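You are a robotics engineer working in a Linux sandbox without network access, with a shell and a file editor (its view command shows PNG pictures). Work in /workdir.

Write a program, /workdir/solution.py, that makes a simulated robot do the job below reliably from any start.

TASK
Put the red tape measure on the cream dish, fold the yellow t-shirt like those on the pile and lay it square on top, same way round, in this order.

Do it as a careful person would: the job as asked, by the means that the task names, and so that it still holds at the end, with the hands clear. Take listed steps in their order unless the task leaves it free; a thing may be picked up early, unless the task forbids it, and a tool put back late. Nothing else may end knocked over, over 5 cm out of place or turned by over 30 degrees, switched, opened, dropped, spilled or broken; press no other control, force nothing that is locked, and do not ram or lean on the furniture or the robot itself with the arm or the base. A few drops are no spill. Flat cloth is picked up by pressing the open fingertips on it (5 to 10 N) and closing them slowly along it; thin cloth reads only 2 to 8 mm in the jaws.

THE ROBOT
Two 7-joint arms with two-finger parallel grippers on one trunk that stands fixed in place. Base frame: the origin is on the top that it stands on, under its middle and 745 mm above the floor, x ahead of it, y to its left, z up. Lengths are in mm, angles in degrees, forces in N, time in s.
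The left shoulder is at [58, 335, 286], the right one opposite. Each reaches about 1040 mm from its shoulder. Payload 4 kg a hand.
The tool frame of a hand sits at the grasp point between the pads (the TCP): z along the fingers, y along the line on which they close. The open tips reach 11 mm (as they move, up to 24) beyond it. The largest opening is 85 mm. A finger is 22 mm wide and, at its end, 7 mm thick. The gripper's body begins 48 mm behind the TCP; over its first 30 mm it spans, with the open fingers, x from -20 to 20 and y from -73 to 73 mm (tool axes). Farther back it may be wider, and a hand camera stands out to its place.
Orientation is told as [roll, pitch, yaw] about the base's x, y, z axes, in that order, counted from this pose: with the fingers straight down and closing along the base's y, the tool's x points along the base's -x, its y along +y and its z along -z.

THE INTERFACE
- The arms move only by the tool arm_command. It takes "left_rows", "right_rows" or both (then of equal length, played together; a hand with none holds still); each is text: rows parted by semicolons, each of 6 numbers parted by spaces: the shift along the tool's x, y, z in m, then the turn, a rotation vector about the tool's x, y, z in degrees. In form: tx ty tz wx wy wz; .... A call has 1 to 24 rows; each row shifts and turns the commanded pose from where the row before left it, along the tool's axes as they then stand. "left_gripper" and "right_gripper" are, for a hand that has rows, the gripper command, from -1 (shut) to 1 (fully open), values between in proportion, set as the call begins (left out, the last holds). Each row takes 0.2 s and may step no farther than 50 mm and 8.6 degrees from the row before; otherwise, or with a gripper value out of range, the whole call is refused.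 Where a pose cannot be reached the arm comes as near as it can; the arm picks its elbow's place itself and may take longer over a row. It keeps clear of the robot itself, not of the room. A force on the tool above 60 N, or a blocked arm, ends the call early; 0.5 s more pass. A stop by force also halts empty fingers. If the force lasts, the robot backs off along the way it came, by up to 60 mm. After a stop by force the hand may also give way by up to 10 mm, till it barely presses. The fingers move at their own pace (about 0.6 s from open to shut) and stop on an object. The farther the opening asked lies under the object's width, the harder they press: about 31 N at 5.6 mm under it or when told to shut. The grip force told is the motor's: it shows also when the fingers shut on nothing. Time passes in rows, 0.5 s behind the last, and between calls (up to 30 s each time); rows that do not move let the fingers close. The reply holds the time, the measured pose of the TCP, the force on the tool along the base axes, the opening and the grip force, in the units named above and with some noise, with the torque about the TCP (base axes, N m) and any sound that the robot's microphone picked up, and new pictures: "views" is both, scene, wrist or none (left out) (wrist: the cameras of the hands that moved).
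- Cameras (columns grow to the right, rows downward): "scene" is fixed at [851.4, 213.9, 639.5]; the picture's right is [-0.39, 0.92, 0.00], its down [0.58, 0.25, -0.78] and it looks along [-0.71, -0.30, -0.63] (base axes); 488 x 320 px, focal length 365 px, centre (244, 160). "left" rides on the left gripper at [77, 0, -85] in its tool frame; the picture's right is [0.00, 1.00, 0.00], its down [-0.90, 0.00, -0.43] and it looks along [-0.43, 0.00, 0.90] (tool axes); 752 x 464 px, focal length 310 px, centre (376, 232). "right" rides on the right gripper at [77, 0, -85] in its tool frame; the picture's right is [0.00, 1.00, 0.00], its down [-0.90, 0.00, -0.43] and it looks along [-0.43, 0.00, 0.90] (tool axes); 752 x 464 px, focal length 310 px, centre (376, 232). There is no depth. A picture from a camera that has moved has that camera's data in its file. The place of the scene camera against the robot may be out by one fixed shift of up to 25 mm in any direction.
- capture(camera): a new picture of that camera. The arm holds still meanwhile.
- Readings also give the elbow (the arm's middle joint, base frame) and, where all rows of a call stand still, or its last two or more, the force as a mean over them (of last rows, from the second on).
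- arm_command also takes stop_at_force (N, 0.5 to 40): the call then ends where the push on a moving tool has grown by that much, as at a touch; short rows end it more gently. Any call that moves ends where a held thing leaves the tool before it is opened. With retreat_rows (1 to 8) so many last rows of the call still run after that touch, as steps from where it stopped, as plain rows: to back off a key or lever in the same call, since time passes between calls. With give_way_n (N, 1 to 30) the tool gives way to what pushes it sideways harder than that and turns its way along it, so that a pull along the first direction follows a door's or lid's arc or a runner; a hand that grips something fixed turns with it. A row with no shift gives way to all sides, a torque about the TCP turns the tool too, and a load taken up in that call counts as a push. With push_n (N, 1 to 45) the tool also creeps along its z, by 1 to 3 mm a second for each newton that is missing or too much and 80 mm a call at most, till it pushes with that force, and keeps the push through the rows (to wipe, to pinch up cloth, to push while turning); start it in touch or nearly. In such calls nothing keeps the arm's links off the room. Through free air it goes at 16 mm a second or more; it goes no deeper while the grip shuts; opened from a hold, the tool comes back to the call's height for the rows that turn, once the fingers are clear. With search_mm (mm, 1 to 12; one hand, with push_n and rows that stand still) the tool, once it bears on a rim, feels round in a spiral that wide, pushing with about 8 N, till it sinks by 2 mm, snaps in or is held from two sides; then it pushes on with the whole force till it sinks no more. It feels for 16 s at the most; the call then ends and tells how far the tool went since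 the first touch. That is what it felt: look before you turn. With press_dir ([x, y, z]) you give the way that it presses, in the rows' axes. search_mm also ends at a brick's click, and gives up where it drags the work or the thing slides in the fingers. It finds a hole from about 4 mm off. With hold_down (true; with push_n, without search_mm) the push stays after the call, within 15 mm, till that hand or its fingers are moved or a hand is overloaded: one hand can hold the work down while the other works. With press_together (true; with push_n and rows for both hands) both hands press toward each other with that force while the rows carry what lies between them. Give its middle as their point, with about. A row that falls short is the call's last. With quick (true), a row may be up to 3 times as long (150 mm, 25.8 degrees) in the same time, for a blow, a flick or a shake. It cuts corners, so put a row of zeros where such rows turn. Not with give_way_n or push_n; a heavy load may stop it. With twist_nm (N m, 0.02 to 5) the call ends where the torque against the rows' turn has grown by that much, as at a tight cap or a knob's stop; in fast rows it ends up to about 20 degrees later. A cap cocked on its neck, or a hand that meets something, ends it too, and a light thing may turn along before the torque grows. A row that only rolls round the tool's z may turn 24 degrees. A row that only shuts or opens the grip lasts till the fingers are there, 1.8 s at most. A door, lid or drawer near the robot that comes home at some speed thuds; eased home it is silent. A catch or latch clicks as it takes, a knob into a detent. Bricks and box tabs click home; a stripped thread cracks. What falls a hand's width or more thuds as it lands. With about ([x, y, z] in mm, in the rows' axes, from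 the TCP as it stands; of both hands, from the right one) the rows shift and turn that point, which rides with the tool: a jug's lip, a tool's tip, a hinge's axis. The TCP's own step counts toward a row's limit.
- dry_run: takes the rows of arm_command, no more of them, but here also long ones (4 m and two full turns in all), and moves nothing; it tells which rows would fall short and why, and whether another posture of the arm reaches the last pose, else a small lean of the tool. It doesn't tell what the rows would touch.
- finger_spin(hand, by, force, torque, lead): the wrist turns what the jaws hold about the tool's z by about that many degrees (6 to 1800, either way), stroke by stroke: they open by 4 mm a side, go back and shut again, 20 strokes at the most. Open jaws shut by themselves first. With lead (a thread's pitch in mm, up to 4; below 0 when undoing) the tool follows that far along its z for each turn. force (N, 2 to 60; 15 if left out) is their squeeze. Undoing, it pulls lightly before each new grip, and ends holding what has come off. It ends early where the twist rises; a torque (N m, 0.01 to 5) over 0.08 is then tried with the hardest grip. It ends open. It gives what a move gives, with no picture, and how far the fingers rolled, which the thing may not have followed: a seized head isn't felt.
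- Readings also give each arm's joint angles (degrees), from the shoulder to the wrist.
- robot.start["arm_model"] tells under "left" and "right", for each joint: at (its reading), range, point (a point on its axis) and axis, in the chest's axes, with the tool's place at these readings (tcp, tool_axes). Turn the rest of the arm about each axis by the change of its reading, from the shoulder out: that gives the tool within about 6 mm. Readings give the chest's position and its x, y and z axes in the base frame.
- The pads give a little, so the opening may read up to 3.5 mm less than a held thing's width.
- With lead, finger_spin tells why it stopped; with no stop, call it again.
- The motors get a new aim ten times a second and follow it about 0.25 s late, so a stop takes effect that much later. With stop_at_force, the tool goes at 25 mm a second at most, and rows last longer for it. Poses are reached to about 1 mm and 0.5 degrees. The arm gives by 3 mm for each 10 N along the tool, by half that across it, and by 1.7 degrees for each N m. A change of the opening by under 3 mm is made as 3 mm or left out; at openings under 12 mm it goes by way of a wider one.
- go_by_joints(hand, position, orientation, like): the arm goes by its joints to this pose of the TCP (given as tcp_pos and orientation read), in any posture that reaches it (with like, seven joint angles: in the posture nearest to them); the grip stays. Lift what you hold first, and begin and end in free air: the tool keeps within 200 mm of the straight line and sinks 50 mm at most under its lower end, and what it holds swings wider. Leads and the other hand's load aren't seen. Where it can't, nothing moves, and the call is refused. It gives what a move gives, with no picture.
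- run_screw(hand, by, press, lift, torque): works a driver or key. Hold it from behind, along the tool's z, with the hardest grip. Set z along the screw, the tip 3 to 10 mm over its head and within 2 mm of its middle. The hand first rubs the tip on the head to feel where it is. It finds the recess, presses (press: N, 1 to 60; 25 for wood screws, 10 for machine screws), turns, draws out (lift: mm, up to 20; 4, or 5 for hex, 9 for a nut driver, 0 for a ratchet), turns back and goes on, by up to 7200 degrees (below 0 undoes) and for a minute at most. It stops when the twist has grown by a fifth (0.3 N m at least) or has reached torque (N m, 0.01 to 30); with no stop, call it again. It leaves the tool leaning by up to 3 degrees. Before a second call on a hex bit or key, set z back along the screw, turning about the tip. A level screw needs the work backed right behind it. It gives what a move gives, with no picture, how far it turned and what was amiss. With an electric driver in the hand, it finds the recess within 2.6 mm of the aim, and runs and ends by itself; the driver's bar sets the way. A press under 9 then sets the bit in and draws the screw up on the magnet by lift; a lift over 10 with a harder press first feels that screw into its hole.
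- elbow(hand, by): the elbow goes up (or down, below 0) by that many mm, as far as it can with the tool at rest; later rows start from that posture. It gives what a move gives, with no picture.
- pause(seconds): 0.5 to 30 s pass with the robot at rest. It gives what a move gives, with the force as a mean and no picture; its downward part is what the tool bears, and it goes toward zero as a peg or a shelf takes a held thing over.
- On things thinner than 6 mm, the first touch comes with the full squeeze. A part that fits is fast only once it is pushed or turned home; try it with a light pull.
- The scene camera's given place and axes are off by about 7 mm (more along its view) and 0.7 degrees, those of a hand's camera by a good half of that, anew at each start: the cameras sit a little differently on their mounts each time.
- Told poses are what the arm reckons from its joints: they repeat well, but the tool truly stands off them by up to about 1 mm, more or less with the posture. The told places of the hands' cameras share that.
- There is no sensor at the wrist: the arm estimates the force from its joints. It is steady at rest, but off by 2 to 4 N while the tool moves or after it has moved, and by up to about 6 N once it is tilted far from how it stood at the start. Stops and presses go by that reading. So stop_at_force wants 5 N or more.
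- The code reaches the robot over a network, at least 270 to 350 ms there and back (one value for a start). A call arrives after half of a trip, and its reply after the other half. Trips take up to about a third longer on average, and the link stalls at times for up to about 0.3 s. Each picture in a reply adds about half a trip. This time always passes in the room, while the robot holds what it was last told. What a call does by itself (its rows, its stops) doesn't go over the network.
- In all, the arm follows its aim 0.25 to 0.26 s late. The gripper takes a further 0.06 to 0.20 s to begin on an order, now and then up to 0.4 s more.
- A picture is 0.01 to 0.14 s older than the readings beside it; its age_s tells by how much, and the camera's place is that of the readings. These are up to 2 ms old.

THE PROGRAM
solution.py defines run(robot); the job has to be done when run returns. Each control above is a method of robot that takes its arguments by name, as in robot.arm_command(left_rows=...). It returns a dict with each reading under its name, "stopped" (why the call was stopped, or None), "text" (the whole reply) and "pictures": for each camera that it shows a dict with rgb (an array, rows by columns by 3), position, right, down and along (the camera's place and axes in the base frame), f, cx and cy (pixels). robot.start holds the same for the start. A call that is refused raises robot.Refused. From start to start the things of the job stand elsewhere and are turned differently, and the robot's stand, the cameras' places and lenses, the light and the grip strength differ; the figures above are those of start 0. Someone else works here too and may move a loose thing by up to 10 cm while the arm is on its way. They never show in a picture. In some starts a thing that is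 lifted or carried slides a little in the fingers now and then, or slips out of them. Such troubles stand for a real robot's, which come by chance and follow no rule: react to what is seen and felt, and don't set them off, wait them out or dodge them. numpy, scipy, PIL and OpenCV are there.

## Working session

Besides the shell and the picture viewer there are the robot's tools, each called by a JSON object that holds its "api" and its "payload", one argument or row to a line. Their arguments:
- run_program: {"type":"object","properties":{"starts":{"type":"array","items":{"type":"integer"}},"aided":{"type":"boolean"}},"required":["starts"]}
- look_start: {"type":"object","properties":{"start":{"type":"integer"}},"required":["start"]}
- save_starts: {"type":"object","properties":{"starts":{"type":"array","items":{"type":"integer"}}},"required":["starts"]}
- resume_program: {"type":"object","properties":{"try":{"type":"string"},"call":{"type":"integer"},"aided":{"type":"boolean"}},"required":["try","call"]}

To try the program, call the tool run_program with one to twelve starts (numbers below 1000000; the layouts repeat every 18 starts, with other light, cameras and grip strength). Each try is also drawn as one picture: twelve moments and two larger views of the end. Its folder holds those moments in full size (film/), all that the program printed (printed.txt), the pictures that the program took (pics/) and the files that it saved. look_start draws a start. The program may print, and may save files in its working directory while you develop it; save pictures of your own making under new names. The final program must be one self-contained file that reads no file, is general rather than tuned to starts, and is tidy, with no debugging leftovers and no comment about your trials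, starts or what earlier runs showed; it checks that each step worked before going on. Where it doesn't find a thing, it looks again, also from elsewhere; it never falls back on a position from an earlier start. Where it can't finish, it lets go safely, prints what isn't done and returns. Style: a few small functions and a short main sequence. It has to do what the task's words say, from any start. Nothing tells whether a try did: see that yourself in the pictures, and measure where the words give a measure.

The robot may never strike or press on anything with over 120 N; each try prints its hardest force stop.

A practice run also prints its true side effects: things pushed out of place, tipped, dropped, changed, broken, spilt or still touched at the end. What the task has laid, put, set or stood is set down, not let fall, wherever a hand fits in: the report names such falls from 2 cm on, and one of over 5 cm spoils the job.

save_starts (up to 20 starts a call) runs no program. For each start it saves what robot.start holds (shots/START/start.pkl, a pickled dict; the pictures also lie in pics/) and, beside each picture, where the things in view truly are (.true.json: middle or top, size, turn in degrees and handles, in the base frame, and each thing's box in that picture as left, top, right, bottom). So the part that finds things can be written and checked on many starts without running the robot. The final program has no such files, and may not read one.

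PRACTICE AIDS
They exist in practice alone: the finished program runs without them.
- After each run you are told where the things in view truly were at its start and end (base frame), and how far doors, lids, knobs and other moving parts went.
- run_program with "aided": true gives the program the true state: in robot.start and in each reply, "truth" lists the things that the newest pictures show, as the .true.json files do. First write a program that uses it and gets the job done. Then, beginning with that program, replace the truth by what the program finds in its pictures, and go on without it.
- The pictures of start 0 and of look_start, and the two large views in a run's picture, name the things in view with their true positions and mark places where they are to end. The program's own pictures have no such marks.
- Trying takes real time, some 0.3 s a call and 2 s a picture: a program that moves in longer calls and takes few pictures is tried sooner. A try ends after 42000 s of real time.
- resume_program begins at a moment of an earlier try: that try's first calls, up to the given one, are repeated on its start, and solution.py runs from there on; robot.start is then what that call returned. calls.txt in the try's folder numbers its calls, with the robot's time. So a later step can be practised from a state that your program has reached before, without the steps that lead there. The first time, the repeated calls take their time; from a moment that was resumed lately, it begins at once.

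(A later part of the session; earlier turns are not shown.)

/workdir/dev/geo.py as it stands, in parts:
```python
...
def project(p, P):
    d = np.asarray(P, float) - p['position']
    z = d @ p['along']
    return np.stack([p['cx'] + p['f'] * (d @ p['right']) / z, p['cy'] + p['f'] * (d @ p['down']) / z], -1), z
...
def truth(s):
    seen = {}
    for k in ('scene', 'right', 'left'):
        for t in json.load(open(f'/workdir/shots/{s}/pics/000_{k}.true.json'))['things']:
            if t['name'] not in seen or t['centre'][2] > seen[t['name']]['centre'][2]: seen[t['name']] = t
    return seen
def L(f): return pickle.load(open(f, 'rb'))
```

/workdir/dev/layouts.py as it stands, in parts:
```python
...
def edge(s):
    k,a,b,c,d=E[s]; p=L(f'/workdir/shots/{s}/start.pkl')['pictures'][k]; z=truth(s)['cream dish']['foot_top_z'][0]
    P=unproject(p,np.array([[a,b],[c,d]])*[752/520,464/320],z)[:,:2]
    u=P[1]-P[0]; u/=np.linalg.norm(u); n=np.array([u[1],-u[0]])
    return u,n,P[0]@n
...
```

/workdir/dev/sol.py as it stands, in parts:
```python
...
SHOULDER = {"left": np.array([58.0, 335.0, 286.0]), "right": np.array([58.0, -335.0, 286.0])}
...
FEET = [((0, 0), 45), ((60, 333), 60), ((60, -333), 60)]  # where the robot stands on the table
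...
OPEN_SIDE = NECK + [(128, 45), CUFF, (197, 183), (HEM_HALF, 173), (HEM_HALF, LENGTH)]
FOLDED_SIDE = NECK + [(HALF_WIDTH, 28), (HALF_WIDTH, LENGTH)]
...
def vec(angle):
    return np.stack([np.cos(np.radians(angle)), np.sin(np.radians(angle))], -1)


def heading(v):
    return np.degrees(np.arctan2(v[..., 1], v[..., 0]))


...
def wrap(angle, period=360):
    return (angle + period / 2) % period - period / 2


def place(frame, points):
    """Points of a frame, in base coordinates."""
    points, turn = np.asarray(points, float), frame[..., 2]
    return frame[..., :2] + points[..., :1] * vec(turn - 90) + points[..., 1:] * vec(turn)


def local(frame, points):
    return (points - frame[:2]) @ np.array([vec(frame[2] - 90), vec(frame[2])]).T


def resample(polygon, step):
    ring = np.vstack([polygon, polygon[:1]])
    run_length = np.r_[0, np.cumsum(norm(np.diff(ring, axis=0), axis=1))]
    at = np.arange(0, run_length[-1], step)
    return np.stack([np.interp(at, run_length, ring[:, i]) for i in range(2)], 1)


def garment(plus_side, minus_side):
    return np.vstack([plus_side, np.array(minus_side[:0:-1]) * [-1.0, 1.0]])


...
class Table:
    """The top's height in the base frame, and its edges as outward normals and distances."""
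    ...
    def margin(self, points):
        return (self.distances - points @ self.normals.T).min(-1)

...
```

```bash
cd /workdir && python3 dev/layouts.py && cp dev/v.png dev/a.png && python3 dev/ov.py 007 'p*_l.pkl' 2.0 && cat runs/007_start78/log.txt | cut -c1-220 | head -80
```

```text
0 edge ang 43 d 445 R [-179, 161] pole [0, 445] L [268, 647] heap [81, 156] dish [394, 359] pile [706, 194]
1 edge ang 45 d 432 R [-189, 155] pole [0, 432] L [274, 625] heap [91, 230] dish [402, 358] pile [628, 211]
2 edge ang 42 d 406 R [-178, 122] pole [0, 406] L [267, 610] heap [49, 155] dish [583, 394] pile [608, 141]
3 edge ang 45 d 445 R [-191, 169] pole [0, 445] L [276, 636] heap [66, 230] dish [347, 293] pile [623, 280]
4 edge ang 49 d 437 R [-211, 176] pole [0, 437] L [289, 606] heap [-4, 244] dish [408, 376] pile [637, 185]
5 edge ang 51 d 403 R [-218, 148] pole [0, 403] L [294, 565] heap [-12, 237] dish [247, 184] pile [516, 248]
6 edge ang 40 d 451 R [-164, 158] pole [0, 451] L [257, 667] heap [109, 178] dish [582, 540] pile [744, 201]
7 edge ang 90 d 359 R [-330, 298] pole [0, 359] L [330, 299] heap [-114, 152] dish [175, 321] pile [520, 129]
8 edge ang 46 d 389 R [-195, 116] pole [0, 389] L [279, 575] heap [145, 237] dish [524, 441] pile [657, 140]
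9 edge ang 49 d 458 R [-210, 197] pole [0, 458] L [289, 629] heap [65, 174] dish [361, 436] pile [676, 343]
10 edge ang 90 d 451 R [-330, 390] pole [0, 451] L [330, 391] heap [-185, 228] dish [201, 413] pile [410, 168]
11 edge ang 51 d 508 R [-217, 252] pole [0, 508] L [293, 671] heap [53, 316] dish [353, 370] pile [651, 283]
12 edge ang 48 d 451 R [-205, 185] pole [0, 451] L [285, 627] heap [88, 205] dish [415, 529] pile [587, 171]
13 edge ang 51 d 397 R [-220, 144] pole [0, 397] L [295, 556] heap [55, 237] dish [312, 205] pile [679, 142]
14 edge ang 47 d 375 R [-202, 107] pole [0, 375] L [283, 555] heap [-18, 196] dish [581, 457] pile [651, 208]
15 edge ang 42 d 339 R [-177, 54] pole [0, 339] L [266, 543] heap [44, 194] dish [539, 472] pile [713, 131]
16 edge ang 42 d 337 R [-175, 51] pole [0, 337] L [264, 543] heap [40, 176] dish [524, 428] pile [680, 178]
[    5    9.1] go l: [430, 171, 22, 85, 0, 0] z=21.6 F=[-1.7, 2.0, -2.2] w=85.3 
[    6   11.0] go l: [430, 171, 22, 85, 0, 0] z=21.6 F=[-1.2, 1.1, -1.0] w=52.1 
[    9   14.0] go l: [390, 441, 29, 85, 0, 0] z=28.7 F=[-1.4, 2.6, -1.9] w=52.1 
[   10   15.5] go l: [391, 441, 29, 85, 0, 0] z=29.1 F=[-1.7, 2.3, -1.6] w=70.7 
[   10   17.3] go l: [390, 441, 180, 85, 0, 0] z=179.8 F=[-1.9, 1.6, -1.2] w=85.3 
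[   18   24.5] go r: [301, -29, 24, -201, 0, 0] z=24.5 F=[-0.4, 0.6, 1.6] w=50.5 
[   31   25.9] go r: [301, -28, 23, -201, 0, 0] z=22.7 F=[0.1, 0.5, 4.9] w=50.5 
[   56   28.0] go r: [301, -29, 26, -201, 0, 0] z=25.5 F=[-0.6, 0.2, 6.5] w=4.1 
[   89   31.2] go r: [251, -97, 493, -201, 0, 0] z=492.8 F=[0.8, 0.5, 0.0] w=4.1 
[  112   33.9] go r: [251, -96, 493, -300, 0, 0] z=493.0 F=[0.5, 0.9, 0.9] w=3.5 
[  161   38.8] go r: [167, -168, 198, -300, 0, 0] z=198.4 F=[0.8, -0.1, 0.8] w=3.5 
[  209   43.1] go l: [434, 56, 279, 220, 0, 0] z=278.9 F=[-2.2, 0.0, 2.9] w=85.3 
    pic 1 tail [[239, -126, -2], [390, 67, 8], [427, 80, 3], [171, -172, 169], [287, -44, 27]] 0.33 197.0
[  252   47.1] go l: [422, 77, 23, 132, 0, 0] z=22.8 F=[-2.8, 2.4, 1.5] w=50.5 
[  267   48.6] go l: [422, 77, 20, 132, 0, 0] z=19.5 F=[-2.4, 4.5, 5.0] w=50.8 
[  294   51.1] go l: [422, 76, 23, 132, 0, 0] z=22.6 F=[-1.7, 0.2, 6.5] w=2.4 
[  366   56.8] go l: [554, 6, 376, 220, 2, -1] z=375.9 F=[-1.2, 1.0, 1.0] w=2.4 r: [263, -236, 378, -140, 0, 0] z=377.7 F=[-1.9, -0.7, 0.0] w=3.5 
[  391   59.3] go l: [576, 24, 375, 220, 3, -1] z=375.3 F=[-2.1, 0.0, -1.2] w=2.4 r: [242, -254, 378, -140, 0, 0] z=378.1 F=[0.9, 1.4, 0.5] w=3.5 stopped in row 8 (right hand): the force on the tool changed by as much as
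half 217.65629441851667
    pic 2 taut [[295, -248, 86], [507, -44, 61], [579, 26, 358], [241, -244, 351], [378, -83, 272]] 0.2 377.0
[  474   67.0] go l: [433, 190, 27, 220, 0, 0] z=27.0 F=[-3.3, -0.6, 1.5] w=2.4 r: [101, -86, 28, -140, 0, 0] z=27.5 F=[1.2, 0.8, 3.6] w=3.5 
[  495   68.6] go l: [433, 190, 26, 220, 0, 0] z=25.6 F=[-3.1, 1.8, 0.2] w=45.1 
[  515   70.2] go l: [433, 190, 126, 220, 0, 0] z=126.4 F=[-1.8, 1.8, 0.8] w=45.1 
[  546   72.5] go l: [429, 33, 379, 220, 0, 0] z=378.9 F=[-3.2, 2.8, -0.6] w=85.3 
    pic 3 laid [[302, -278, 8], [548, -94, 7], [435, 187, -2], [101, -76, 1], [274, 56, -1]] 0.7 27.0
[  603   76.2] go l: [431, 176, 22, 149, 0, 0] z=22.5 F=[-1.6, 3.5, 1.6] w=50.5 
[  627   77.6] go l: [431, 176, 21, 149, 0, 0] z=21.1 F=[-2.4, 3.0, 7.1] w=50.5 
[  676   80.5] go l: [431, 175, 24, 149, 0, -1] z=24.4 F=[-0.2, 0.5, 6.1] w=2.7 
[  720   84.2] go l: [555, 7, 376, 220, 2, -1] z=375.7 F=[0.0, 2.9, -0.4] w=2.7 r: [263, -237, 381, -140, 0, 0] z=380.6 F=[-0.6, 1.7, -0.3] w=3.5 
[  745   86.6] go l: [576, 24, 377, 220, 3, -2] z=377.0 F=[-2.3, 0.9, -0.7] w=2.7 r: [242, -255, 381, -140, 0, 0] z=380.7 F=[1.2, 1.5, 0.3] w=3.5 stopped in row 8 (left hand): the force on the tool changed by as much as 
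half 217.4579729510969
    pic 4 taut [[294, -230, 86], [521, -33, 80], [571, 20, 350], [241, -245, 353], [389, -106, 250]] 0.16 380.0
[  809   92.9] go l: [435, 191, 27, 220, 1, 0] z=26.6 F=[-2.0, 0.5, 4.0] w=2.7 r: [102, -86, 28, -140, 0, 0] z=27.5 F=[1.9, 0.7, 4.6] w=3.5 
[  832   95.5] go l: [434, 190, 28, 220, 1, 0] z=28.1 F=[-1.2, 1.1, 0.6] w=45.6 r: [102, -86, 28, -140, 0, 0] z=28.5 F=[-1.0, 0.3, 1.5] w=44.8 
[  840   97.1] go l: [434, 191, 125, 220, 1, 0] z=125.0 F=[-1.7, 2.0, -1.0] w=45.6 r: [102, -86, 127, -140, 0, 0] z=127.1 F=[0.0, 0.3, 0.8] w=44.8 
[  842  100.0] go r: [329, -401, 350, -170, -1, 0] z=350.4 F=[-0.8, 0.6, 1.8] w=44.8 
[  844  103.2] go l: [390, -92, 377, 130, 1, 0] z=376.6 F=[-1.1, 2.3, -0.2] w=85.3 
    pic 5 laid [[316, -262, 7], [550, -61, 7], [407, 184, 7], [96, -66, 7], [322, -31, -2]] 0.66 43.0
[  850  107.8] go l: [537, -58, 23, 40, 1, 0] z=22.8 F=[-1.4, 3.0, 1.3] w=50.5 r: [312, -246, 23, -140, 0, 0] z=22.7 F=[-1.8, -0.4, 0.7] w=50.0 
[  857  109.2] go l: [537, -58, 20, 40, 1, 0] z=19.6 F=[-3.0, 2.5, 3.8] w=50.5 r: [313, -247, 20, -140, 0, 0] z=19.9 F=[-0.8, -0.6, 3.5] w=50.0 
[  883  112.7] go r: [312, -246, 23, -140, 0, 0] z=22.8 F=[-1.3, 2.5, 7.4] w=3.5 l: [538, -58, 22, 40, 1, 0] z=22.5 F=[-1.4, 2.6, 6.8] w=3.5 
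[  906  115.7] go l: [486, -51, 415, 40, 3, -2] z=414.9 F=[-0.5, 2.0, -0.8] w=3.5 r: [332, -178, 417, -140, 0, 0] z=417.2 F=[-0.4, 0.0, -0.3] w=3.5 
[  935  120.0] go l: [537, -9, 414, 40, 4, -3] z=413.8 F=[-4.4, -2.2, 0.0] w=3.5 r: [282, -221, 418, -140, 0, 0] z=418.5 F=[2.5, 2.5, -0.8] w=3.5 stopped in row 15 (left hand): the force on the tool changed by as much as
half 165.92978183557042
    pic 6 taut [[275, -228, 408], [543, -7, 397], [583, -23, 85], [292, -253, 88], [416, -126, 6]] 0.13 417.0
[  980  126.3] go l: [343, 220, 28, 40, 0, 0] z=27.8 F=[-2.9, -1.6, 2.1] w=3.5 r: [91, 9, 27, -140, 0, 0] z=27.1 F=[2.8, 2.1, 1.9] w=3.5 
[  990  128.0] go l: [343, 220, 28, 40, 1, 0] z=27.5 F=[1.1, 2.0, 0.3] w=45.1 r: [90, 9, 27, -140, 0, 0] z=27.1 F=[-0.3, 0.9, 1.8] w=45.6 
[  995  129.5] go l: [344, 220, 128, 40, 0, 0] z=127.5 F=[-0.9, 0.6, 1.1] w=45.1 r: [91, 9, 126, -140, 0, 0] z=126.5 F=[-0.8, 0.8, -0.3] w=45.6 
[  997  133.2] go r: [330, -400, 350, -170, 0, 0] z=349.9 F=[-0.5, -0.1, 0.7] w=45.6 
[  999  136.3] go l: [393, -91, 381, 131, 0, 0] z=380.8 F=[-1.0, 3.1, 0.8] w=85.3 
    pic 7 laid [[69, 19, 13], [290, 221, 16], [568, 55, 6], [227, -265, 7], [463, -175, -2]] 0.96 17.0
```

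View /workdir/dev/a.png

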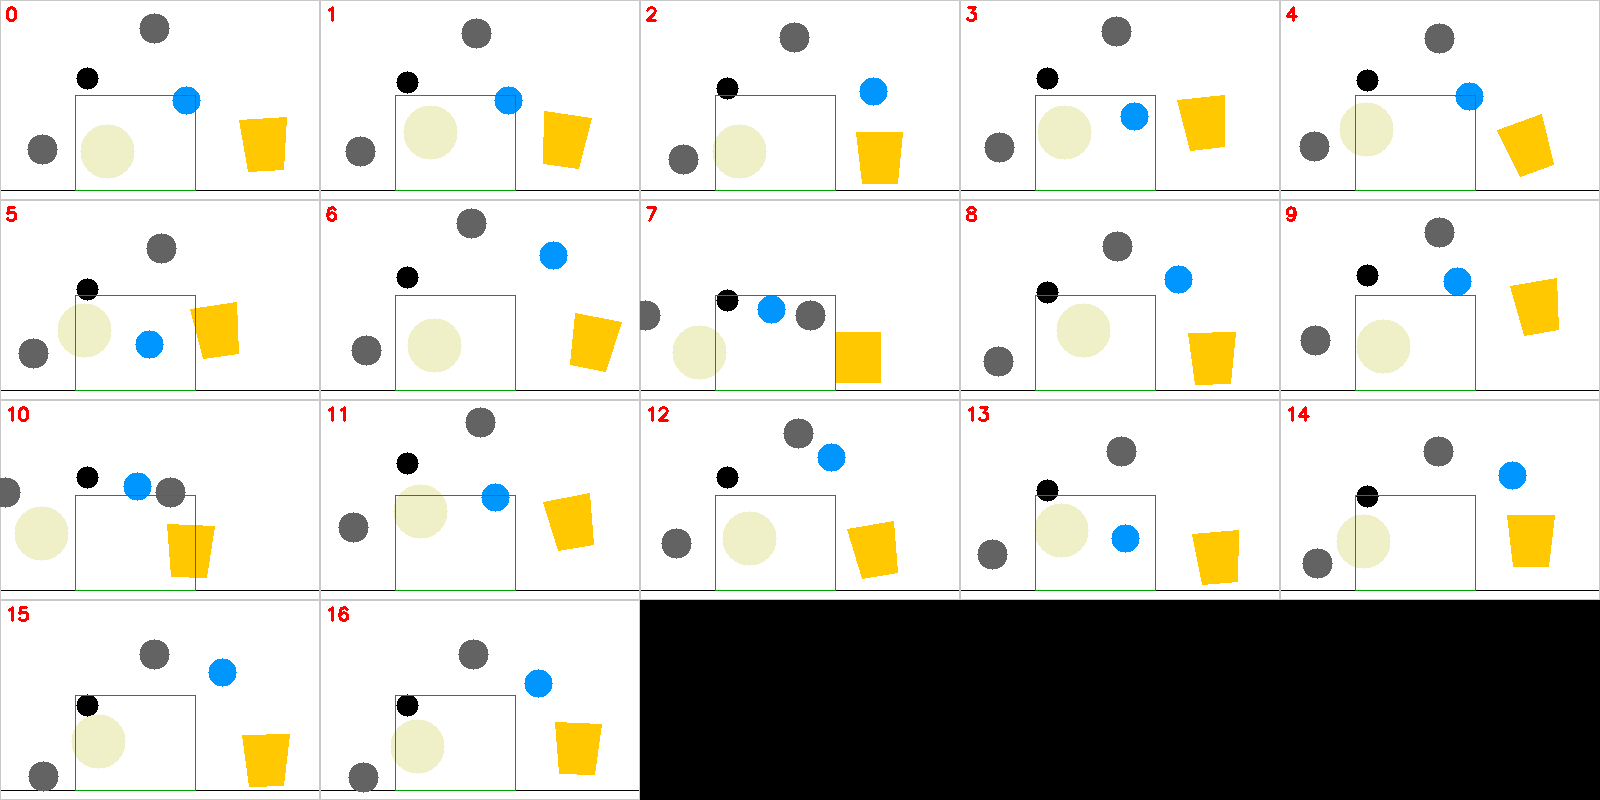

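View /workdir/dev/v.png

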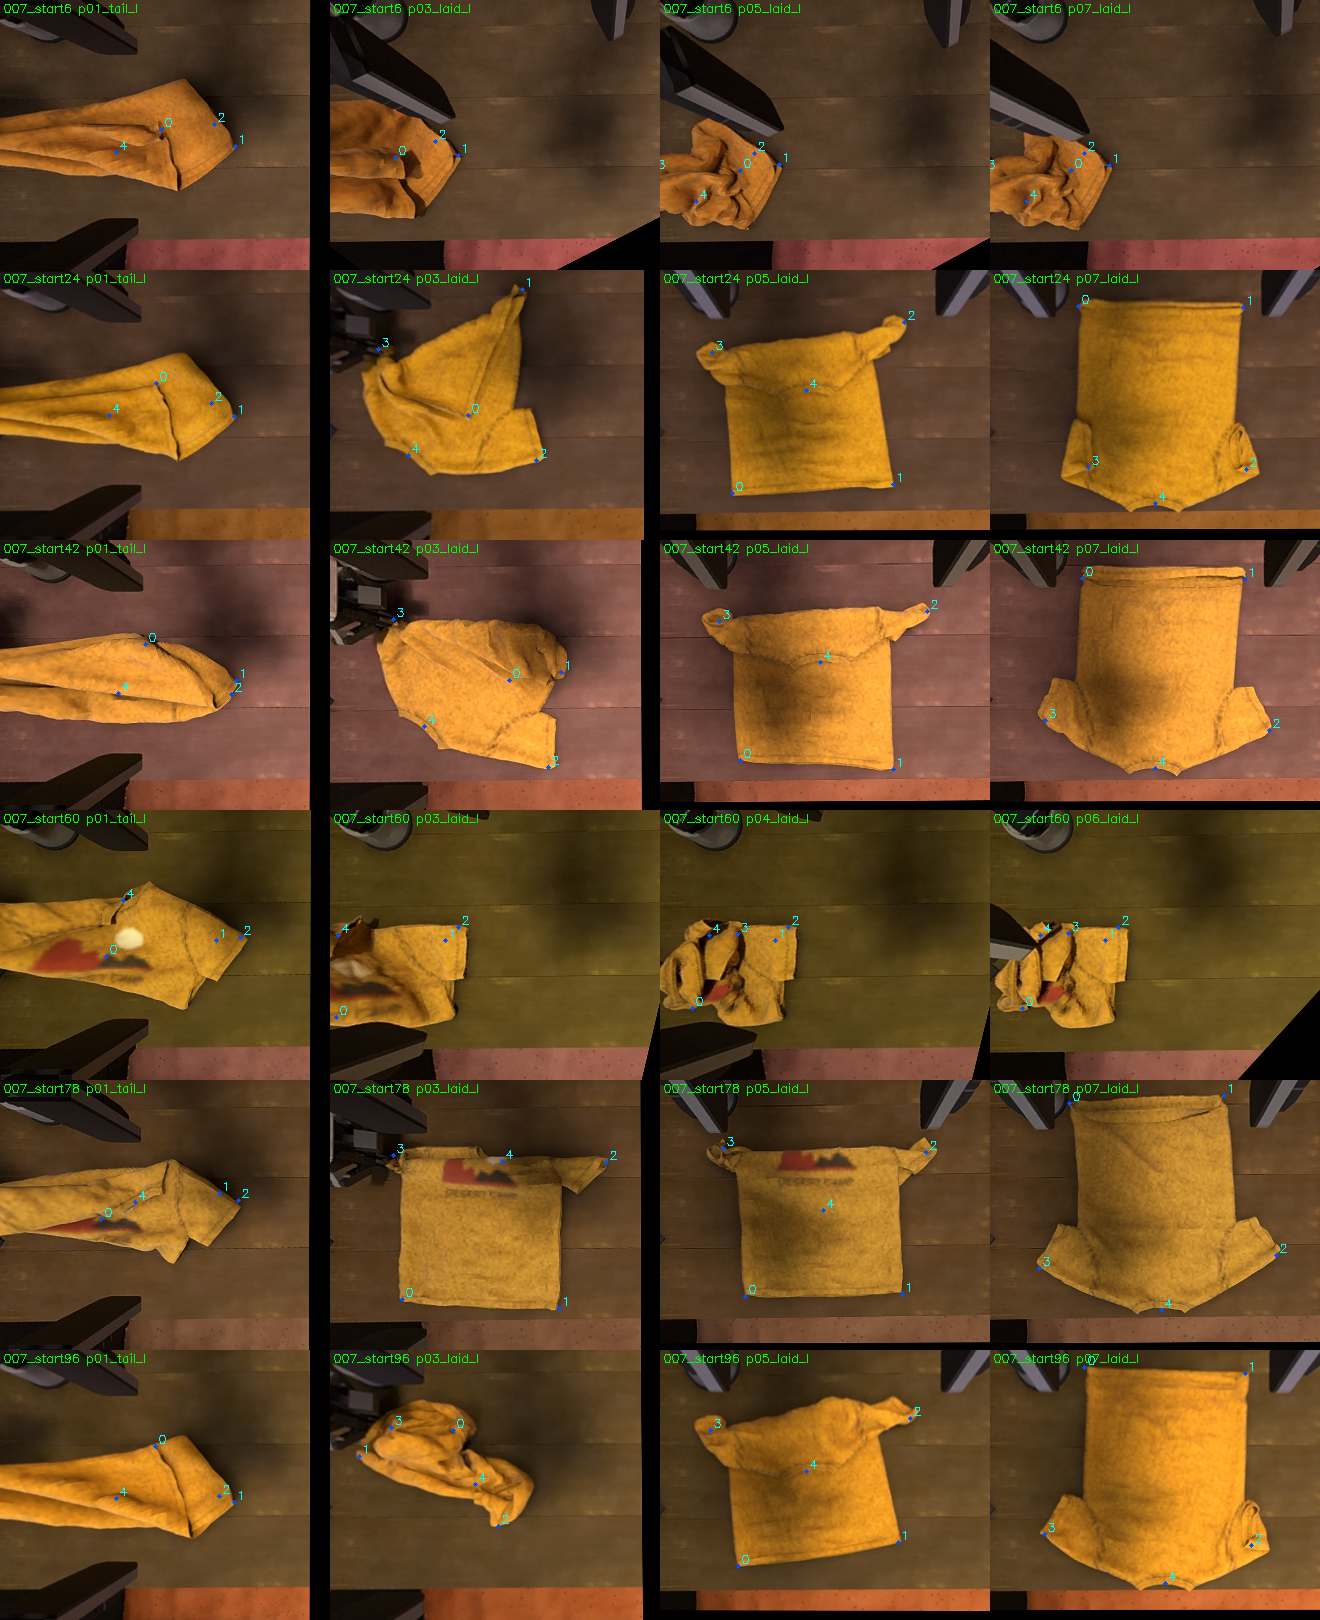

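```bash
cd /workdir && for d in runs/007_start* runs/006_start*; do echo $d $(sed -n 2,3p $d/log.txt | grep -o 'w=[0-9.]*'); done; grep -h -i -o 'stopped.*' runs/0*/log.txt | sed 's/row [0-9]*//' | sort | uniq -c | cut -c1-160; sed -n 12,24p runs/007_start96/log.txt | cut -c1-200; tail -3 runs/022_start78/log.txt | cut -c1-1500; python3 -c "
import sys; sys.path.insert(0,'dev')
from geo import *
for k,v in truth(6).items(): print(v)
print(L('shots/6/start.pkl')['arm_model']['left'])
"
```

```text
runs/007_start24 w=52.0 w=52.0
runs/007_start42 w=52.0 w=51.5
runs/007_start6 w=52.1 w=52.1
runs/007_start60 w=52.0 w=52.0
runs/007_start78 w=52.1 w=52.1
runs/007_start96 w=52.0 w=52.0
runs/006_start24 w=50.4 w=50.4
runs/006_start42 w=50.4 w=50.4
runs/006_start6 w=50.4 w=50.4
runs/006_start60 w=50.4 w=50.4
      1 stopped in  (left hand): the arm was blocked (arm near the other arm); the commanded pose is now the measured one [17, -23]
      1 stopped in  (left hand): the arm was blocked (arm near the other arm); the commanded pose is now the measured one [50, 16]
      1 stopped in  (left hand): the arm was blocked (arm near the other arm); the commanded pose is now the measured one [62, -7]
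      1 stopped in  (left hand): the arm was blocked (hand on the other arm); the commanded pose is now the measured one [34, -8]
      1 stopped in  (left hand): the arm was blocked (hand on the other arm); the commanded pose is now the measured one [37, -4]
      1 stopped in  (left hand): the arm was blocked (hand on the other arm); the commanded pose is now the measured one [53, 0]
      1 stopped in  (left hand): the arm was blocked (hand on the other arm); the commanded pose is now the measured one [69, -8]
      1 stopped in  (left hand): the arm was blocked (hand on the other arm); the commanded pose is now the measured one [76, -8]
      1 stopped in  (left hand): the arm was blocked (hand on the other arm); the commanded pose is now the measured one [80, 1]
      1 stopped in  (left hand): the arm was blocked (hand on the other arm); the commanded pose is now the measured one [90, -2]
      3 stopped in  (left hand): the force on the tool changed by as much as was asked; the 
      1 stopped in  (left hand): the force on the tool changed by as much as was asked; the c
      1 stopped in  (left hand): the force on the tool passed its limit at 64 N (the readings are from after the stop) (hand on the other arm); the commanded po
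      1 stopped in  (left hand): the force on the tool passed its limit at 71 N (the readings are from after the stop) (hand on the other arm); the commanded po
      1 stopped in  (right hand): the arm was blocked (hand on the other arm); the commanded pose is now the measured one [52, -4]
      1 stopped in  (right hand): the arm was blocked (hand on the other arm); the commanded pose is now the measured one [60, -2]
      1 stopped in  (right hand): the arm was blocked (hand on the other arm); the commanded pose is now the measured one [71, 1]
      1 stopped in  (right hand): the arm was blocked (hand on the other arm); the commanded pose is now the measured one [80, 0]
      3 stopped in  (right hand): the force on the tool changed by as much as was asked; the
      3 stopped in  (right hand): the force on the tool changed by as much as was asked; the 
      1 stopped in  (right hand): the force on the tool passed its limit at 64 N (the readings are from after the stop) (hand on the other arm); the commanded p
      1 stopped in  (right hand): the force on the tool passed its limit at 83 N (the readin left hand out of reach, approached as far as the arm can: row 24 (r
[  236   44.1] go l: [434, 57, 279, 220, 0, 0] z=279.0 F=[1.1, 0.3, -0.2] w=85.2 
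    pic 1 tail [[279, 16, 18], [462, 29, 13], [430, 16, -2], [162, -166, 164], [275, -120, -1]] 0.31 196.0
[  282   48.4] go l: [457, 26, 24, 123, 0, 0] z=24.1 F=[-0.1, 0.5, 2.3] w=50.4 
[  300   50.0] go l: [457, 26, 23, 123, 0, 0] z=23.0 F=[1.4, 0.5, 6.5] w=50.4 
[  335   52.3] go l: [456, 24, 26, 123, 0, 0] z=26.2 F=[-0.1, -0.3, 7.2] w=2.8 
[  397   56.5] go l: [556, 9, 377, 220, 1, -1] z=376.6 F=[0.3, 0.1, 0.5] w=2.8 r: [264, -237, 378, -140, 0, 0] z=377.5 F=[0.7, 0.1, -0.3] w=3.2 
[  431   59.4] go l: [584, 32, 377, 219, 3, -2] z=376.9 F=[-3.0, -0.4, 0.4] w=2.8 r: [235, -262, 378, -140, 0, 1] z=377.8 F=[3.3, 3.1, -0.7] w=3.2 stopped in row 10 (right hand): the force on the tool
half 228.06679942508075
    pic 2 taut [[404, -61, 243], [585, 33, 370], [571, 34, 341], [233, -252, 345], [411, -147, 255]] 0.2 380.0
[  519   66.6] go l: [442, 198, 27, 220, 1, 0] z=27.4 F=[-2.1, -1.8, 4.7] w=2.8 r: [95, -92, 28, -140, 0, -2] z=27.8 F=[4.0, 2.1, 2.0] w=3.2 
[  551   68.7] go l: [442, 198, 27, 220, 1, 0] z=27.1 F=[-0.5, -0.5, 2.1] w=44.8 
[  574   70.3] go l: [441, 198, 125, 220, 1, 0] z=125.3 F=[-1.2, 1.2, -0.2] w=44.8 
[  608   72.5] go l: [431, 33, 378, 220, 1, 0] z=377.5 F=[0.2, 2.2, 0.8] w=84.8 
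[  302  340.3] go l: [555, 188, 70, 208, 9, 4] z=70.4 F=[-0.3, 1.6, -0.9] w=85.3 
    pic 8 side [[639, 342, 81], [720, 404, 74], [708, 250, 73], [744, 319, 50], [685, 357, 74]] 0.27 96.0
{'name': 'yellow t-shirt', 'centre': [735.0, 282.0, 59.0], 'corners': [[741.0, 425.0, 63.0], [598.0, 318.0, 66.0], [693.0, 176.0, 47.0], [861.0, 254.0, 51.0]], 'top_z': 96.0, 'own_corners': [[639.0, 342.0, 81.0], [720.0, 404.0, 74.0], [708.0, 250.0, 73.0], [744.0, 319.0, 50.0]], 'lies_open': 0.27, 'neck': [685.0, 357.0, 74.0]}
{'name': 'red tape measure', 'centre': [431.0, 170.0, 7.0], 'size': [59.0, 52.0, 20.0], 'yaw': -95.0, 'tilt': 0, 'foot_top_z': [-3.0, 17.0], 'box': [334, 220, 361, 243]}
{'name': 'cream dish', 'centre': [391.0, 440.0, 8.0], 'size': [112.0, 109.0, 23.0], 'yaw': 99.0, 'tilt': 0, 'foot_top_z': [-3.0, 20.0], 'box': [365, 150, 413, 181]}
{'name': 'yellow t-shirt', 'centre': [258.0, -141.0, 22.0], 'corners': [[357.0, -161.0, 28.0], [293.0, -11.0, 4.0], [145.0, -162.0, 4.0], [278.0, -257.0, 2.0]], 'top_z': 70.0, 'own_corners': [[256.0, -123.0, -2.0], [221.0, -179.0, -2.0], [199.0, -215.0, 2.0], [293.0, -49.0, -2.0]], 'lies_open': 0.24, 'neck': [156.0, -195.0, -2.0], 'box': [88, 237, 238, 320]}
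{'name': 'folded yellow t-shirt', 'centre': [732.0, 282.0, 45.0], 'corners': [[774.0, 405.0, 51.0], [608.0, 318.0, 52.0], [724.0, 149.0, 46.0], [848.0, 214.0, 44.0]], 'top_z': 56.0, 'box': [469, 217, 488, 270]}
{'name': 'shallow palm tray', 'centre': [528.0, 661.0, 19.0], 'size': [260.0, 150.0, 45.0], 'yaw': 37.0, 'tilt': 0, 'foot_top_z': [-3.0, 42.0], 'box': [418, 123, 488, 170]}
{'at': [122.49, -45.37, 83.57, 90.54, 45.18, 94.12, 142.56], 'range': [[-175.0, 175.0], [-126.0, 126.0], [-175.0, 175.0], [2.0, 145.0], [-175.0, 175.0], [-117.0, 117.0], [-175.0, 175.0]], 'point': [[60.0, 330.0, -128.3], [64.5, 327.1, 0.0], [150.3, 450.0, 147.8], [227.8, 572.9, 300.1], [389.9, 443.2, 319.8], [473.7, 378.9, 327.6], [473.8, 378.7, 160.1]], 'axis': [[0.0, 0.0, -1.0], [0.8435, -0.5372, 0.0], [0.3823, 0.6003, 0.7025], [0.4694, 0.5287, -0.7072], [0.7922, -0.6058, 0.073], [0.6074, 0.7944, 0.0003], [0.0012, -0.0005, -1.0]], 'slides': [False, False, False, False, False, False, False], 'tcp': [474.0, 378.6, 18.1], 'tool_axes': [[-1.0, -0.0006, -0.0012], [-0.0006, 1.0, -0.0005], [0.0012, -0.0005, -1.0]]}
```

```bash
cd /workdir && cat > dev/t4.py <<'EOF'
import sys, time; sys.path.insert(0,'/workdir/dev')
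from sol import *
from geo import L, truth
import layouts
def lack(x): return np.maximum(x,0)**2/100
def minimise(cost,start,step,halvings):
    moves=np.array(list(product((0,-1,1),repeat=len(start))))
    while halvings:
        costs=cost(start+moves*step); start=start+moves[costs.argmin()]*step
        if costs.argmin()==0: step,halvings=step/2,halvings-1
    return start,costs[0]
def table_of(s):
    tb=Table(); t=truth(s)
    if s<17:
        u,n,d=layouts.edge(s); tb.normals=vec(heading(n)+np.arange(0,360,90)); tb.distances=np.array([d,1200,750-d,max(-u@np.array([60,-333])+70,0)])
    else:
        tb.normals=vec(-6+np.arange(0,360,90)); tb.distances=np.array([666,440,60,790])
    if 'folded yellow t-shirt' not in t: t['folded yellow t-shirt']={'centre':[194,525]}
    pc=np.array(t['folded yellow t-shirt']['centre'][:2]); a=heading(tb.normals[0])
    tb.things=FEET+[(t['cream dish']['centre'][:2],58)]+[(p,60) for p in place(np.array([*pc,a]),list(product((-35,35),(-50,0,50))))]
    tb.mid=np.array([m for m,r in tb.things]); tb.rad=np.array([r for m,r in tb.things])
    return tb
def clearance(tb,p): return (norm(p[...,None,:]-tb.mid,axis=-1)-tb.rad).min(-1)
def awk(l,r,far=690):
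    c=0
    for h,p,o in (('left',l,r),('right',r,l)):
        S=SHOULDER[h][:2]; arm=p-S; reach=norm(arm,axis=-1)
        k=np.clip(((o-S)*arm).sum(-1)/reach**2,0,1)
        c=c+lack(250-reach)+lack(reach-far)+lack(140-norm(o-S-k[...,None]*arm,axis=-1))+lack(112-norm(p,axis=-1))+lack(70-p[...,0])
    sw=sum(norm(p-SHOULDER[h][:2],axis=-1)-norm(o-SHOULDER[h][:2],axis=-1) for h,p,o in (('left',l,r),('right',r,l)))
    return c+lack(sw+10)
def site(tb,F,flat=(),loose=(),holds=(),roles=(0,1)):
    c=np.zeros(len(F))
    if len(flat):
        p=place(F[:,None],flat); c+=lack(10-np.minimum(tb.margin(p),clearance(tb,p)).min(-1))
    if len(loose):
        p=place(F[:,None],loose); c+=lack(-clearance(tb,p).min(-1))/4+lack(-tb.margin(p).min(-1))/50
    if len(holds):
        p=place(F[:,None,None],holds); c+=np.min([awk(p[:,:,k],p[:,:,1-k]).sum(-1) for k in roles],0)
    return c
FULL=resample(garment(OPEN_SIDE,OPEN_SIDE),50)
def fold(tb,F,s):
    m=np.array([s,1])
    return site(tb,F,resample(np.array([(-70,45),(128,60),(258,105),(207,190),(157,180),(175,350),(160,425),(-70,425)])*m,40),holds=np.array([[(220,112),(134,365)],[(-60,112),(25,365)]])*m)
def last(tb,F,role):
    return site(tb,F,resample(np.array([(-95,-12),(95,-12),(95,435),(-95,435.)]),50),holds=[[(77,400),(-77,400)],[(77,40),(-77,40)]],roles=[role])
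def plan(cost):
    G=np.array(list(product(range(0,800,30),range(-600,600,30),range(0,360,15))),float)
    G[:,:2]-=215*vec(G[:,2]); G=G[tb.margin(G[:,:2]+215*vec(G[:,2]))>50]
    c=cost(G)
    return min((minimise(cost,G[i],np.array([16,16,8.]),3) for i in np.argsort(c)[:8]),key=lambda r:r[1])
T=[]
for s in range(18):
    tb=table_of(s); role=int(s==17); t0=time.time()
    lay=lambda F:site(tb,F,loose=FULL,holds=[[(150,410),(-150,410)],[(150,60),(-150,60)]],roles=[role])
    R=[]
    for sd in (1,-1):
        A,c=plan(lambda F:lay(F)+fold(tb,F,sd)+np.sqrt(fold(tb,F,-sd)+last(tb,F,role))/5)
        lead=np.array([(sd*90,100),(sd*90,360)])
        def move(F):
            d=local(A,place(F[:,None],lead))-lead
            return lack(-10-sd*d[...,0]).sum(-1)+(d[...,1]**2).mean(-1)/5000+(d[...,0]**2).mean(-1)/50000+wrap(F[:,2]-A[2])**2/500
        B,cb=plan(lambda F:fold(tb,F,-sd)+last(tb,F,role)+move(F))
        R.append((c+cb,sd,A,B,[lay(A[None])[0],fold(tb,A[None],sd)[0],fold(tb,B[None],-sd)[0],last(tb,B[None],role)[0],move(B[None])[0]]))
    c,sd,A,B,cs=min(R,key=lambda r:r[0]); print(s,sd,A.round(),B.round(),np.round(cs,1),'%.1fs'%(time.time()-t0))
    X=np.dstack(np.mgrid[-150:900:4,-650:700:4]).astype(float); im=np.where(((tb.margin(X)>0)&(clearance(tb,X)>0))[...,None],255,150).repeat(3,2).astype(np.uint8)
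    g=lambda p:((p+[150,650])[:,::-1]/4).astype(np.int32)
    cv2.polylines(im,[g(place(A,garment(OPEN_SIDE,OPEN_SIDE)))],True,(255,0,0)); cv2.polylines(im,[g(place(B,garment(*[FOLDED_SIDE,OPEN_SIDE][::sd])))],True,(0,0,255)); cv2.putText(im,str(s),(5,20),0,.6,(0,0,255),2); T.append(im)
cv2.imwrite('/workdir/dev/v.png',np.vstack([np.hstack(T[i:i+6]) for i in range(0,18,6)]))
EOF
python3 dev/t4.py
```

```text
0 1 [520. 168. 212.] [452. 284. 220.] [0.  0.  0.  0.  0.4] 3.3s
1 1 [ 477. -116.  128.] [602.  34. 145.] [0.  0.  0.2 1.5 1.6] 2.9s
2 1 [ 445. -128.  124.] [512. -68. 133.] [0.  0.  0.7 3.1 0.3] 3.0s
3 1 [ 477. -124.  122.] [548. -50. 137.] [0.  0.  0.1 0.6 0.8] 3.1s
4 -1 [492. 264. 224.] [508. 148. 232.] [0.  0.5 0.  0.1 1. ] 2.9s
5 -1 [486. -96. 135.] [ 346. -182.  113.] [ 0.4  0.8  3.2 17.9  1.7] 2.7s
6 1 [542. 212. 225.] [542. 212. 225.] [0. 0. 0. 0. 0.] 3.1s
7 1 [338. 176. 254.] [194. 204. 263.] [22.4 62.3 72.2 95.7  0.5] 1.8s
8 -1 [ 490. -100.  135.] [ 332. -186.  111.] [ 0.2  0.   1.3 15.5  2.3] 2.9s
9 -1 [ 520. -152.  139.] [ 375. -230.  124.] [0.3 0.  0.5 2.1 1.7] 3.2s
10 -1 [ 406. -170.  109.] [ 418. -228.  150.] [ 3.5 14.2  1.5 22.7 10.2] 2.1s
11 1 [ 482. -138.  119.] [596. -39. 140.] [0.  0.  0.  0.2 1.5] 3.2s
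12 -1 [ 479. -114.  128.] [ 397. -180.  120.] [0.  0.  0.  1.  0.3] 3.0s
13 -1 [562.  -5. 146.] [482. 132. 201.] [0.4 0.6 1.  2.7 9.5] 2.8s
14 -1 [536. -39. 142.] [480. 102. 199.] [ 0.4  0.7  1.1  6.6 13.6] 2.8s
15 -1 [456. 312. 231.] [538. 220. 224.] [0.6 0.6 0.  0.  0.5] 2.7s
16 -1 [456. 312. 231.] [538. 220. 224.] [0.6 0.4 0.  0.  0.5] 2.7s
17 1 [148. -78.  37.] [148. -78.  37.] [0. 0. 0. 0. 0.] 3.1s
```

View /workdir/dev/v.png

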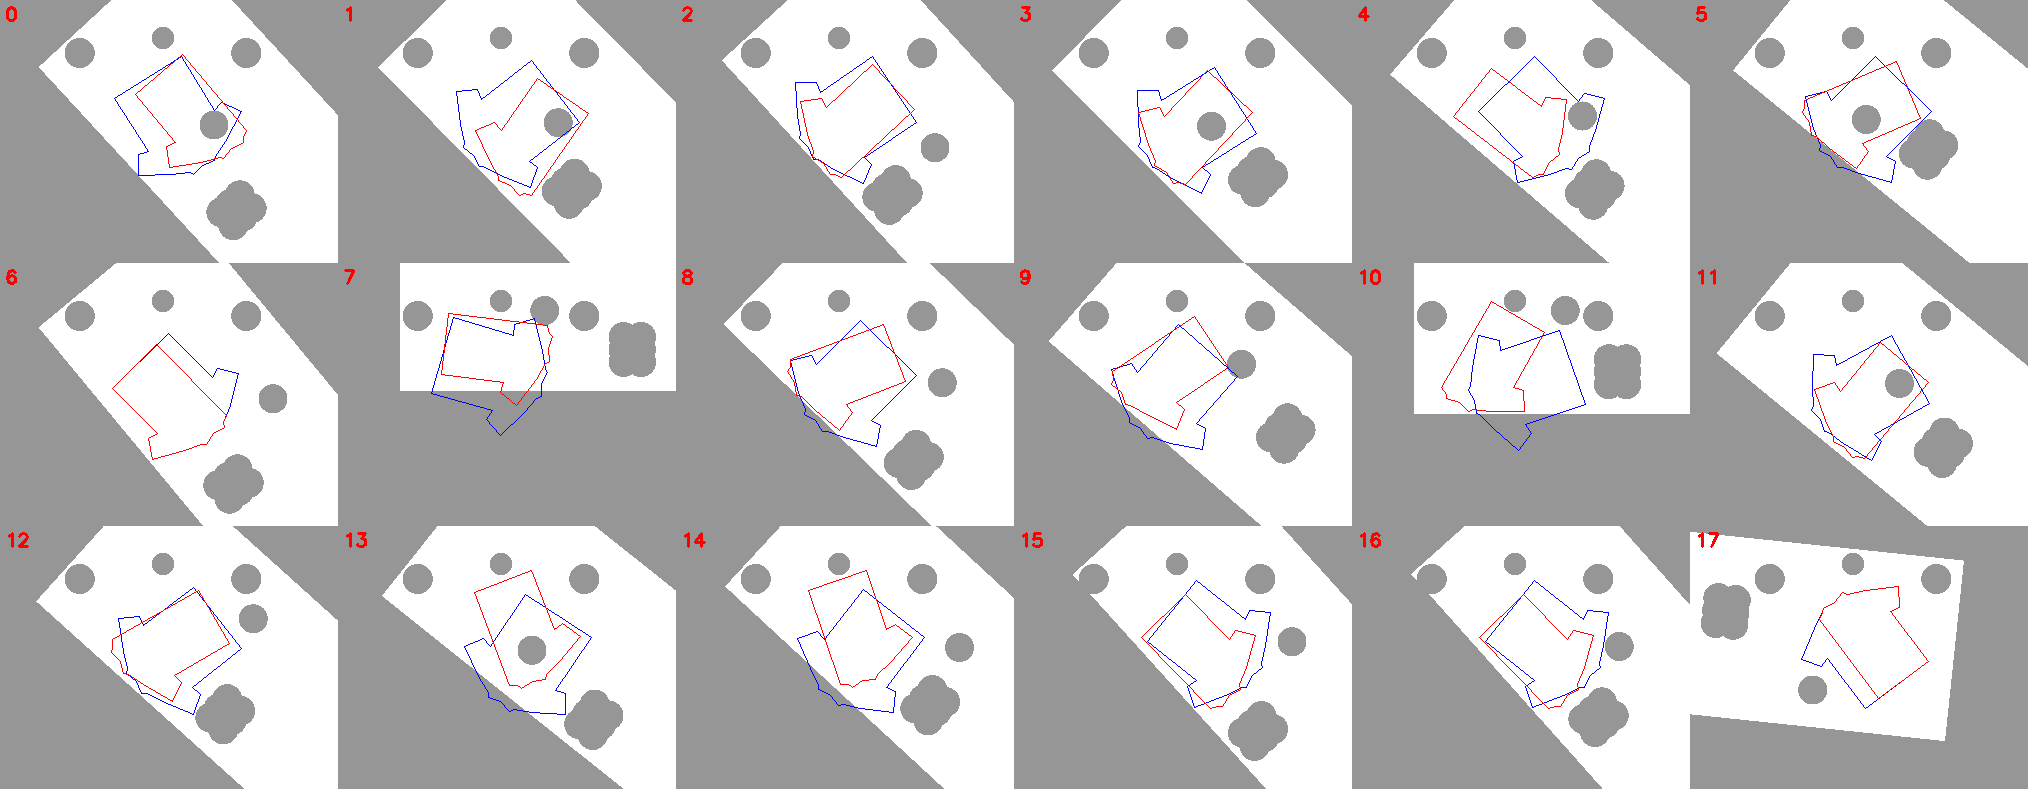

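```bash
cd /workdir && cat > dev/t5.py <<'EOF'
import sys, glob; sys.path.insert(0,'/workdir/dev')
from geo import *
T=[]
C=[]
for f in glob.glob('runs/008*/p*.pkl')+glob.glob('runs/02*/p*side*.pkl'):
    p=L(f)
    if 'cream dish' not in p['truth']: continue
    c=p['truth']['cream dish']['centre']; uv,d=project(p,c); r=p['f']*75/d
    if d>0 and r<uv[0]<752-r and r<uv[1]<464-r:
        v=np.array(c)-p['position']; C.append((d,np.degrees(np.arctan2(-v[2],np.hypot(*v[:2]))),f,cv2.resize(p['rgb'][int(uv[1]-r):int(uv[1]+r),int(uv[0]-r):int(uv[0]+r),::-1],(260,260),interpolation=cv2.INTER_CUBIC)))
S=sorted(C,key=lambda c:c[0])[:5]+sorted(C,key=lambda c:c[1])[:5]
for c in S: print(c[:3])
cv2.imwrite('dev/v.png',np.vstack([np.hstack([c[3] for c in S[i:i+5]]) for i in (0,5)]))
for s in range(18): print(s, truth(s)['cream dish']['size'], truth(s)['red tape measure']['size'], truth(s)['red tape measure']['tilt'], list(truth(s))[3:])
EOF
python3 dev/t5.py
```

```text
(np.float64(278.73997), np.float64(57.10828078055046), 'runs/008_start3/p07_red_r.pkl')
(np.float64(288.51779), np.float64(52.82393659008953), 'runs/008_start13/p10_yellow_r.pkl')
(np.float64(298.09745), np.float64(60.01332877513809), 'runs/008_start11/p07_red_r.pkl')
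(np.float64(304.86131), np.float64(75.1452834564843), 'runs/008_start10/p08_cream_l.pkl')
(np.float64(310.42747), np.float64(50.122608372748104), 'runs/008_start4/p00_start_r.pkl')
(np.float64(465.15831999999995), np.float64(32.393700991350286), 'runs/008_start13/p09_folded_l.pkl')
(np.float64(801.94587), np.float64(33.03492293872492), 'runs/008_start15/p06_sv_r.pkl')
(np.float64(785.71056), np.float64(33.304839066572214), 'runs/008_start6/p06_sv_r.pkl')
(np.float64(1039.5727200000001), np.float64(33.416497711553276), 'runs/008_start6/p00_start_s.pkl')
(np.float64(456.92737), np.float64(33.61895059015667), 'runs/008_start7/p10_yellow_r.pkl')
0 [112.0, 109.0, 23.0] [59.0, 52.0, 20.0] 0 ['folded yellow t-shirt']
1 [112.0, 109.0, 23.0] [59.0, 52.0, 20.0] 0 ['folded yellow t-shirt']
2 [112.0, 109.0, 23.0] [59.0, 52.0, 20.0] 0 ['folded yellow t-shirt', 'shallow palm tray']
3 [112.0, 109.0, 23.0] [59.0, 52.0, 20.0] 0 ['folded yellow t-shirt']
4 [112.0, 109.0, 23.0] [59.0, 52.0, 20.0] 0 ['folded yellow t-shirt', 'shallow palm tray']
5 [112.0, 109.0, 23.0] [59.0, 52.0, 20.0] 0 ['folded yellow t-shirt']
6 [112.0, 109.0, 23.0] [59.0, 52.0, 20.0] 0 ['folded yellow t-shirt', 'shallow palm tray']
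7 [112.0, 109.0, 23.0] [59.0, 52.0, 20.0] 0 []
8 [112.0, 109.0, 23.0] [59.0, 52.0, 20.0] 0 ['folded yellow t-shirt']
9 [112.0, 109.0, 23.0] [59.0, 52.0, 20.0] 0 ['folded yellow t-shirt']
10 [112.0, 109.0, 23.0] [59.0, 52.0, 20.0] 0 ['folded yellow t-shirt']
11 [112.0, 109.0, 23.0] [59.0, 52.0, 20.0] 0 ['folded yellow t-shirt']
12 [112.0, 109.0, 23.0] [59.0, 52.0, 20.0] 0 ['folded yellow t-shirt', 'shallow palm tray']
13 [112.0, 109.0, 23.0] [59.0, 52.0, 20.0] 0 ['folded yellow t-shirt', 'shallow palm tray']
14 [112.0, 109.0, 23.0] [59.0, 52.0, 20.0] 0 ['folded yellow t-shirt', 'shallow palm tray']
15 [112.0, 109.0, 23.0] [59.0, 52.0, 20.0] 0 ['folded yellow t-shirt', 'shallow palm tray']
16 [112.0, 109.0, 23.0] [59.0, 52.0, 20.0] 0 ['shallow palm tray', 'folded yellow t-shirt']
17 [112.0, 109.0, 23.0] [59.0, 52.0, 20.0] 0 ['folded yellow t-shirt', 'shallow palm tray']
```

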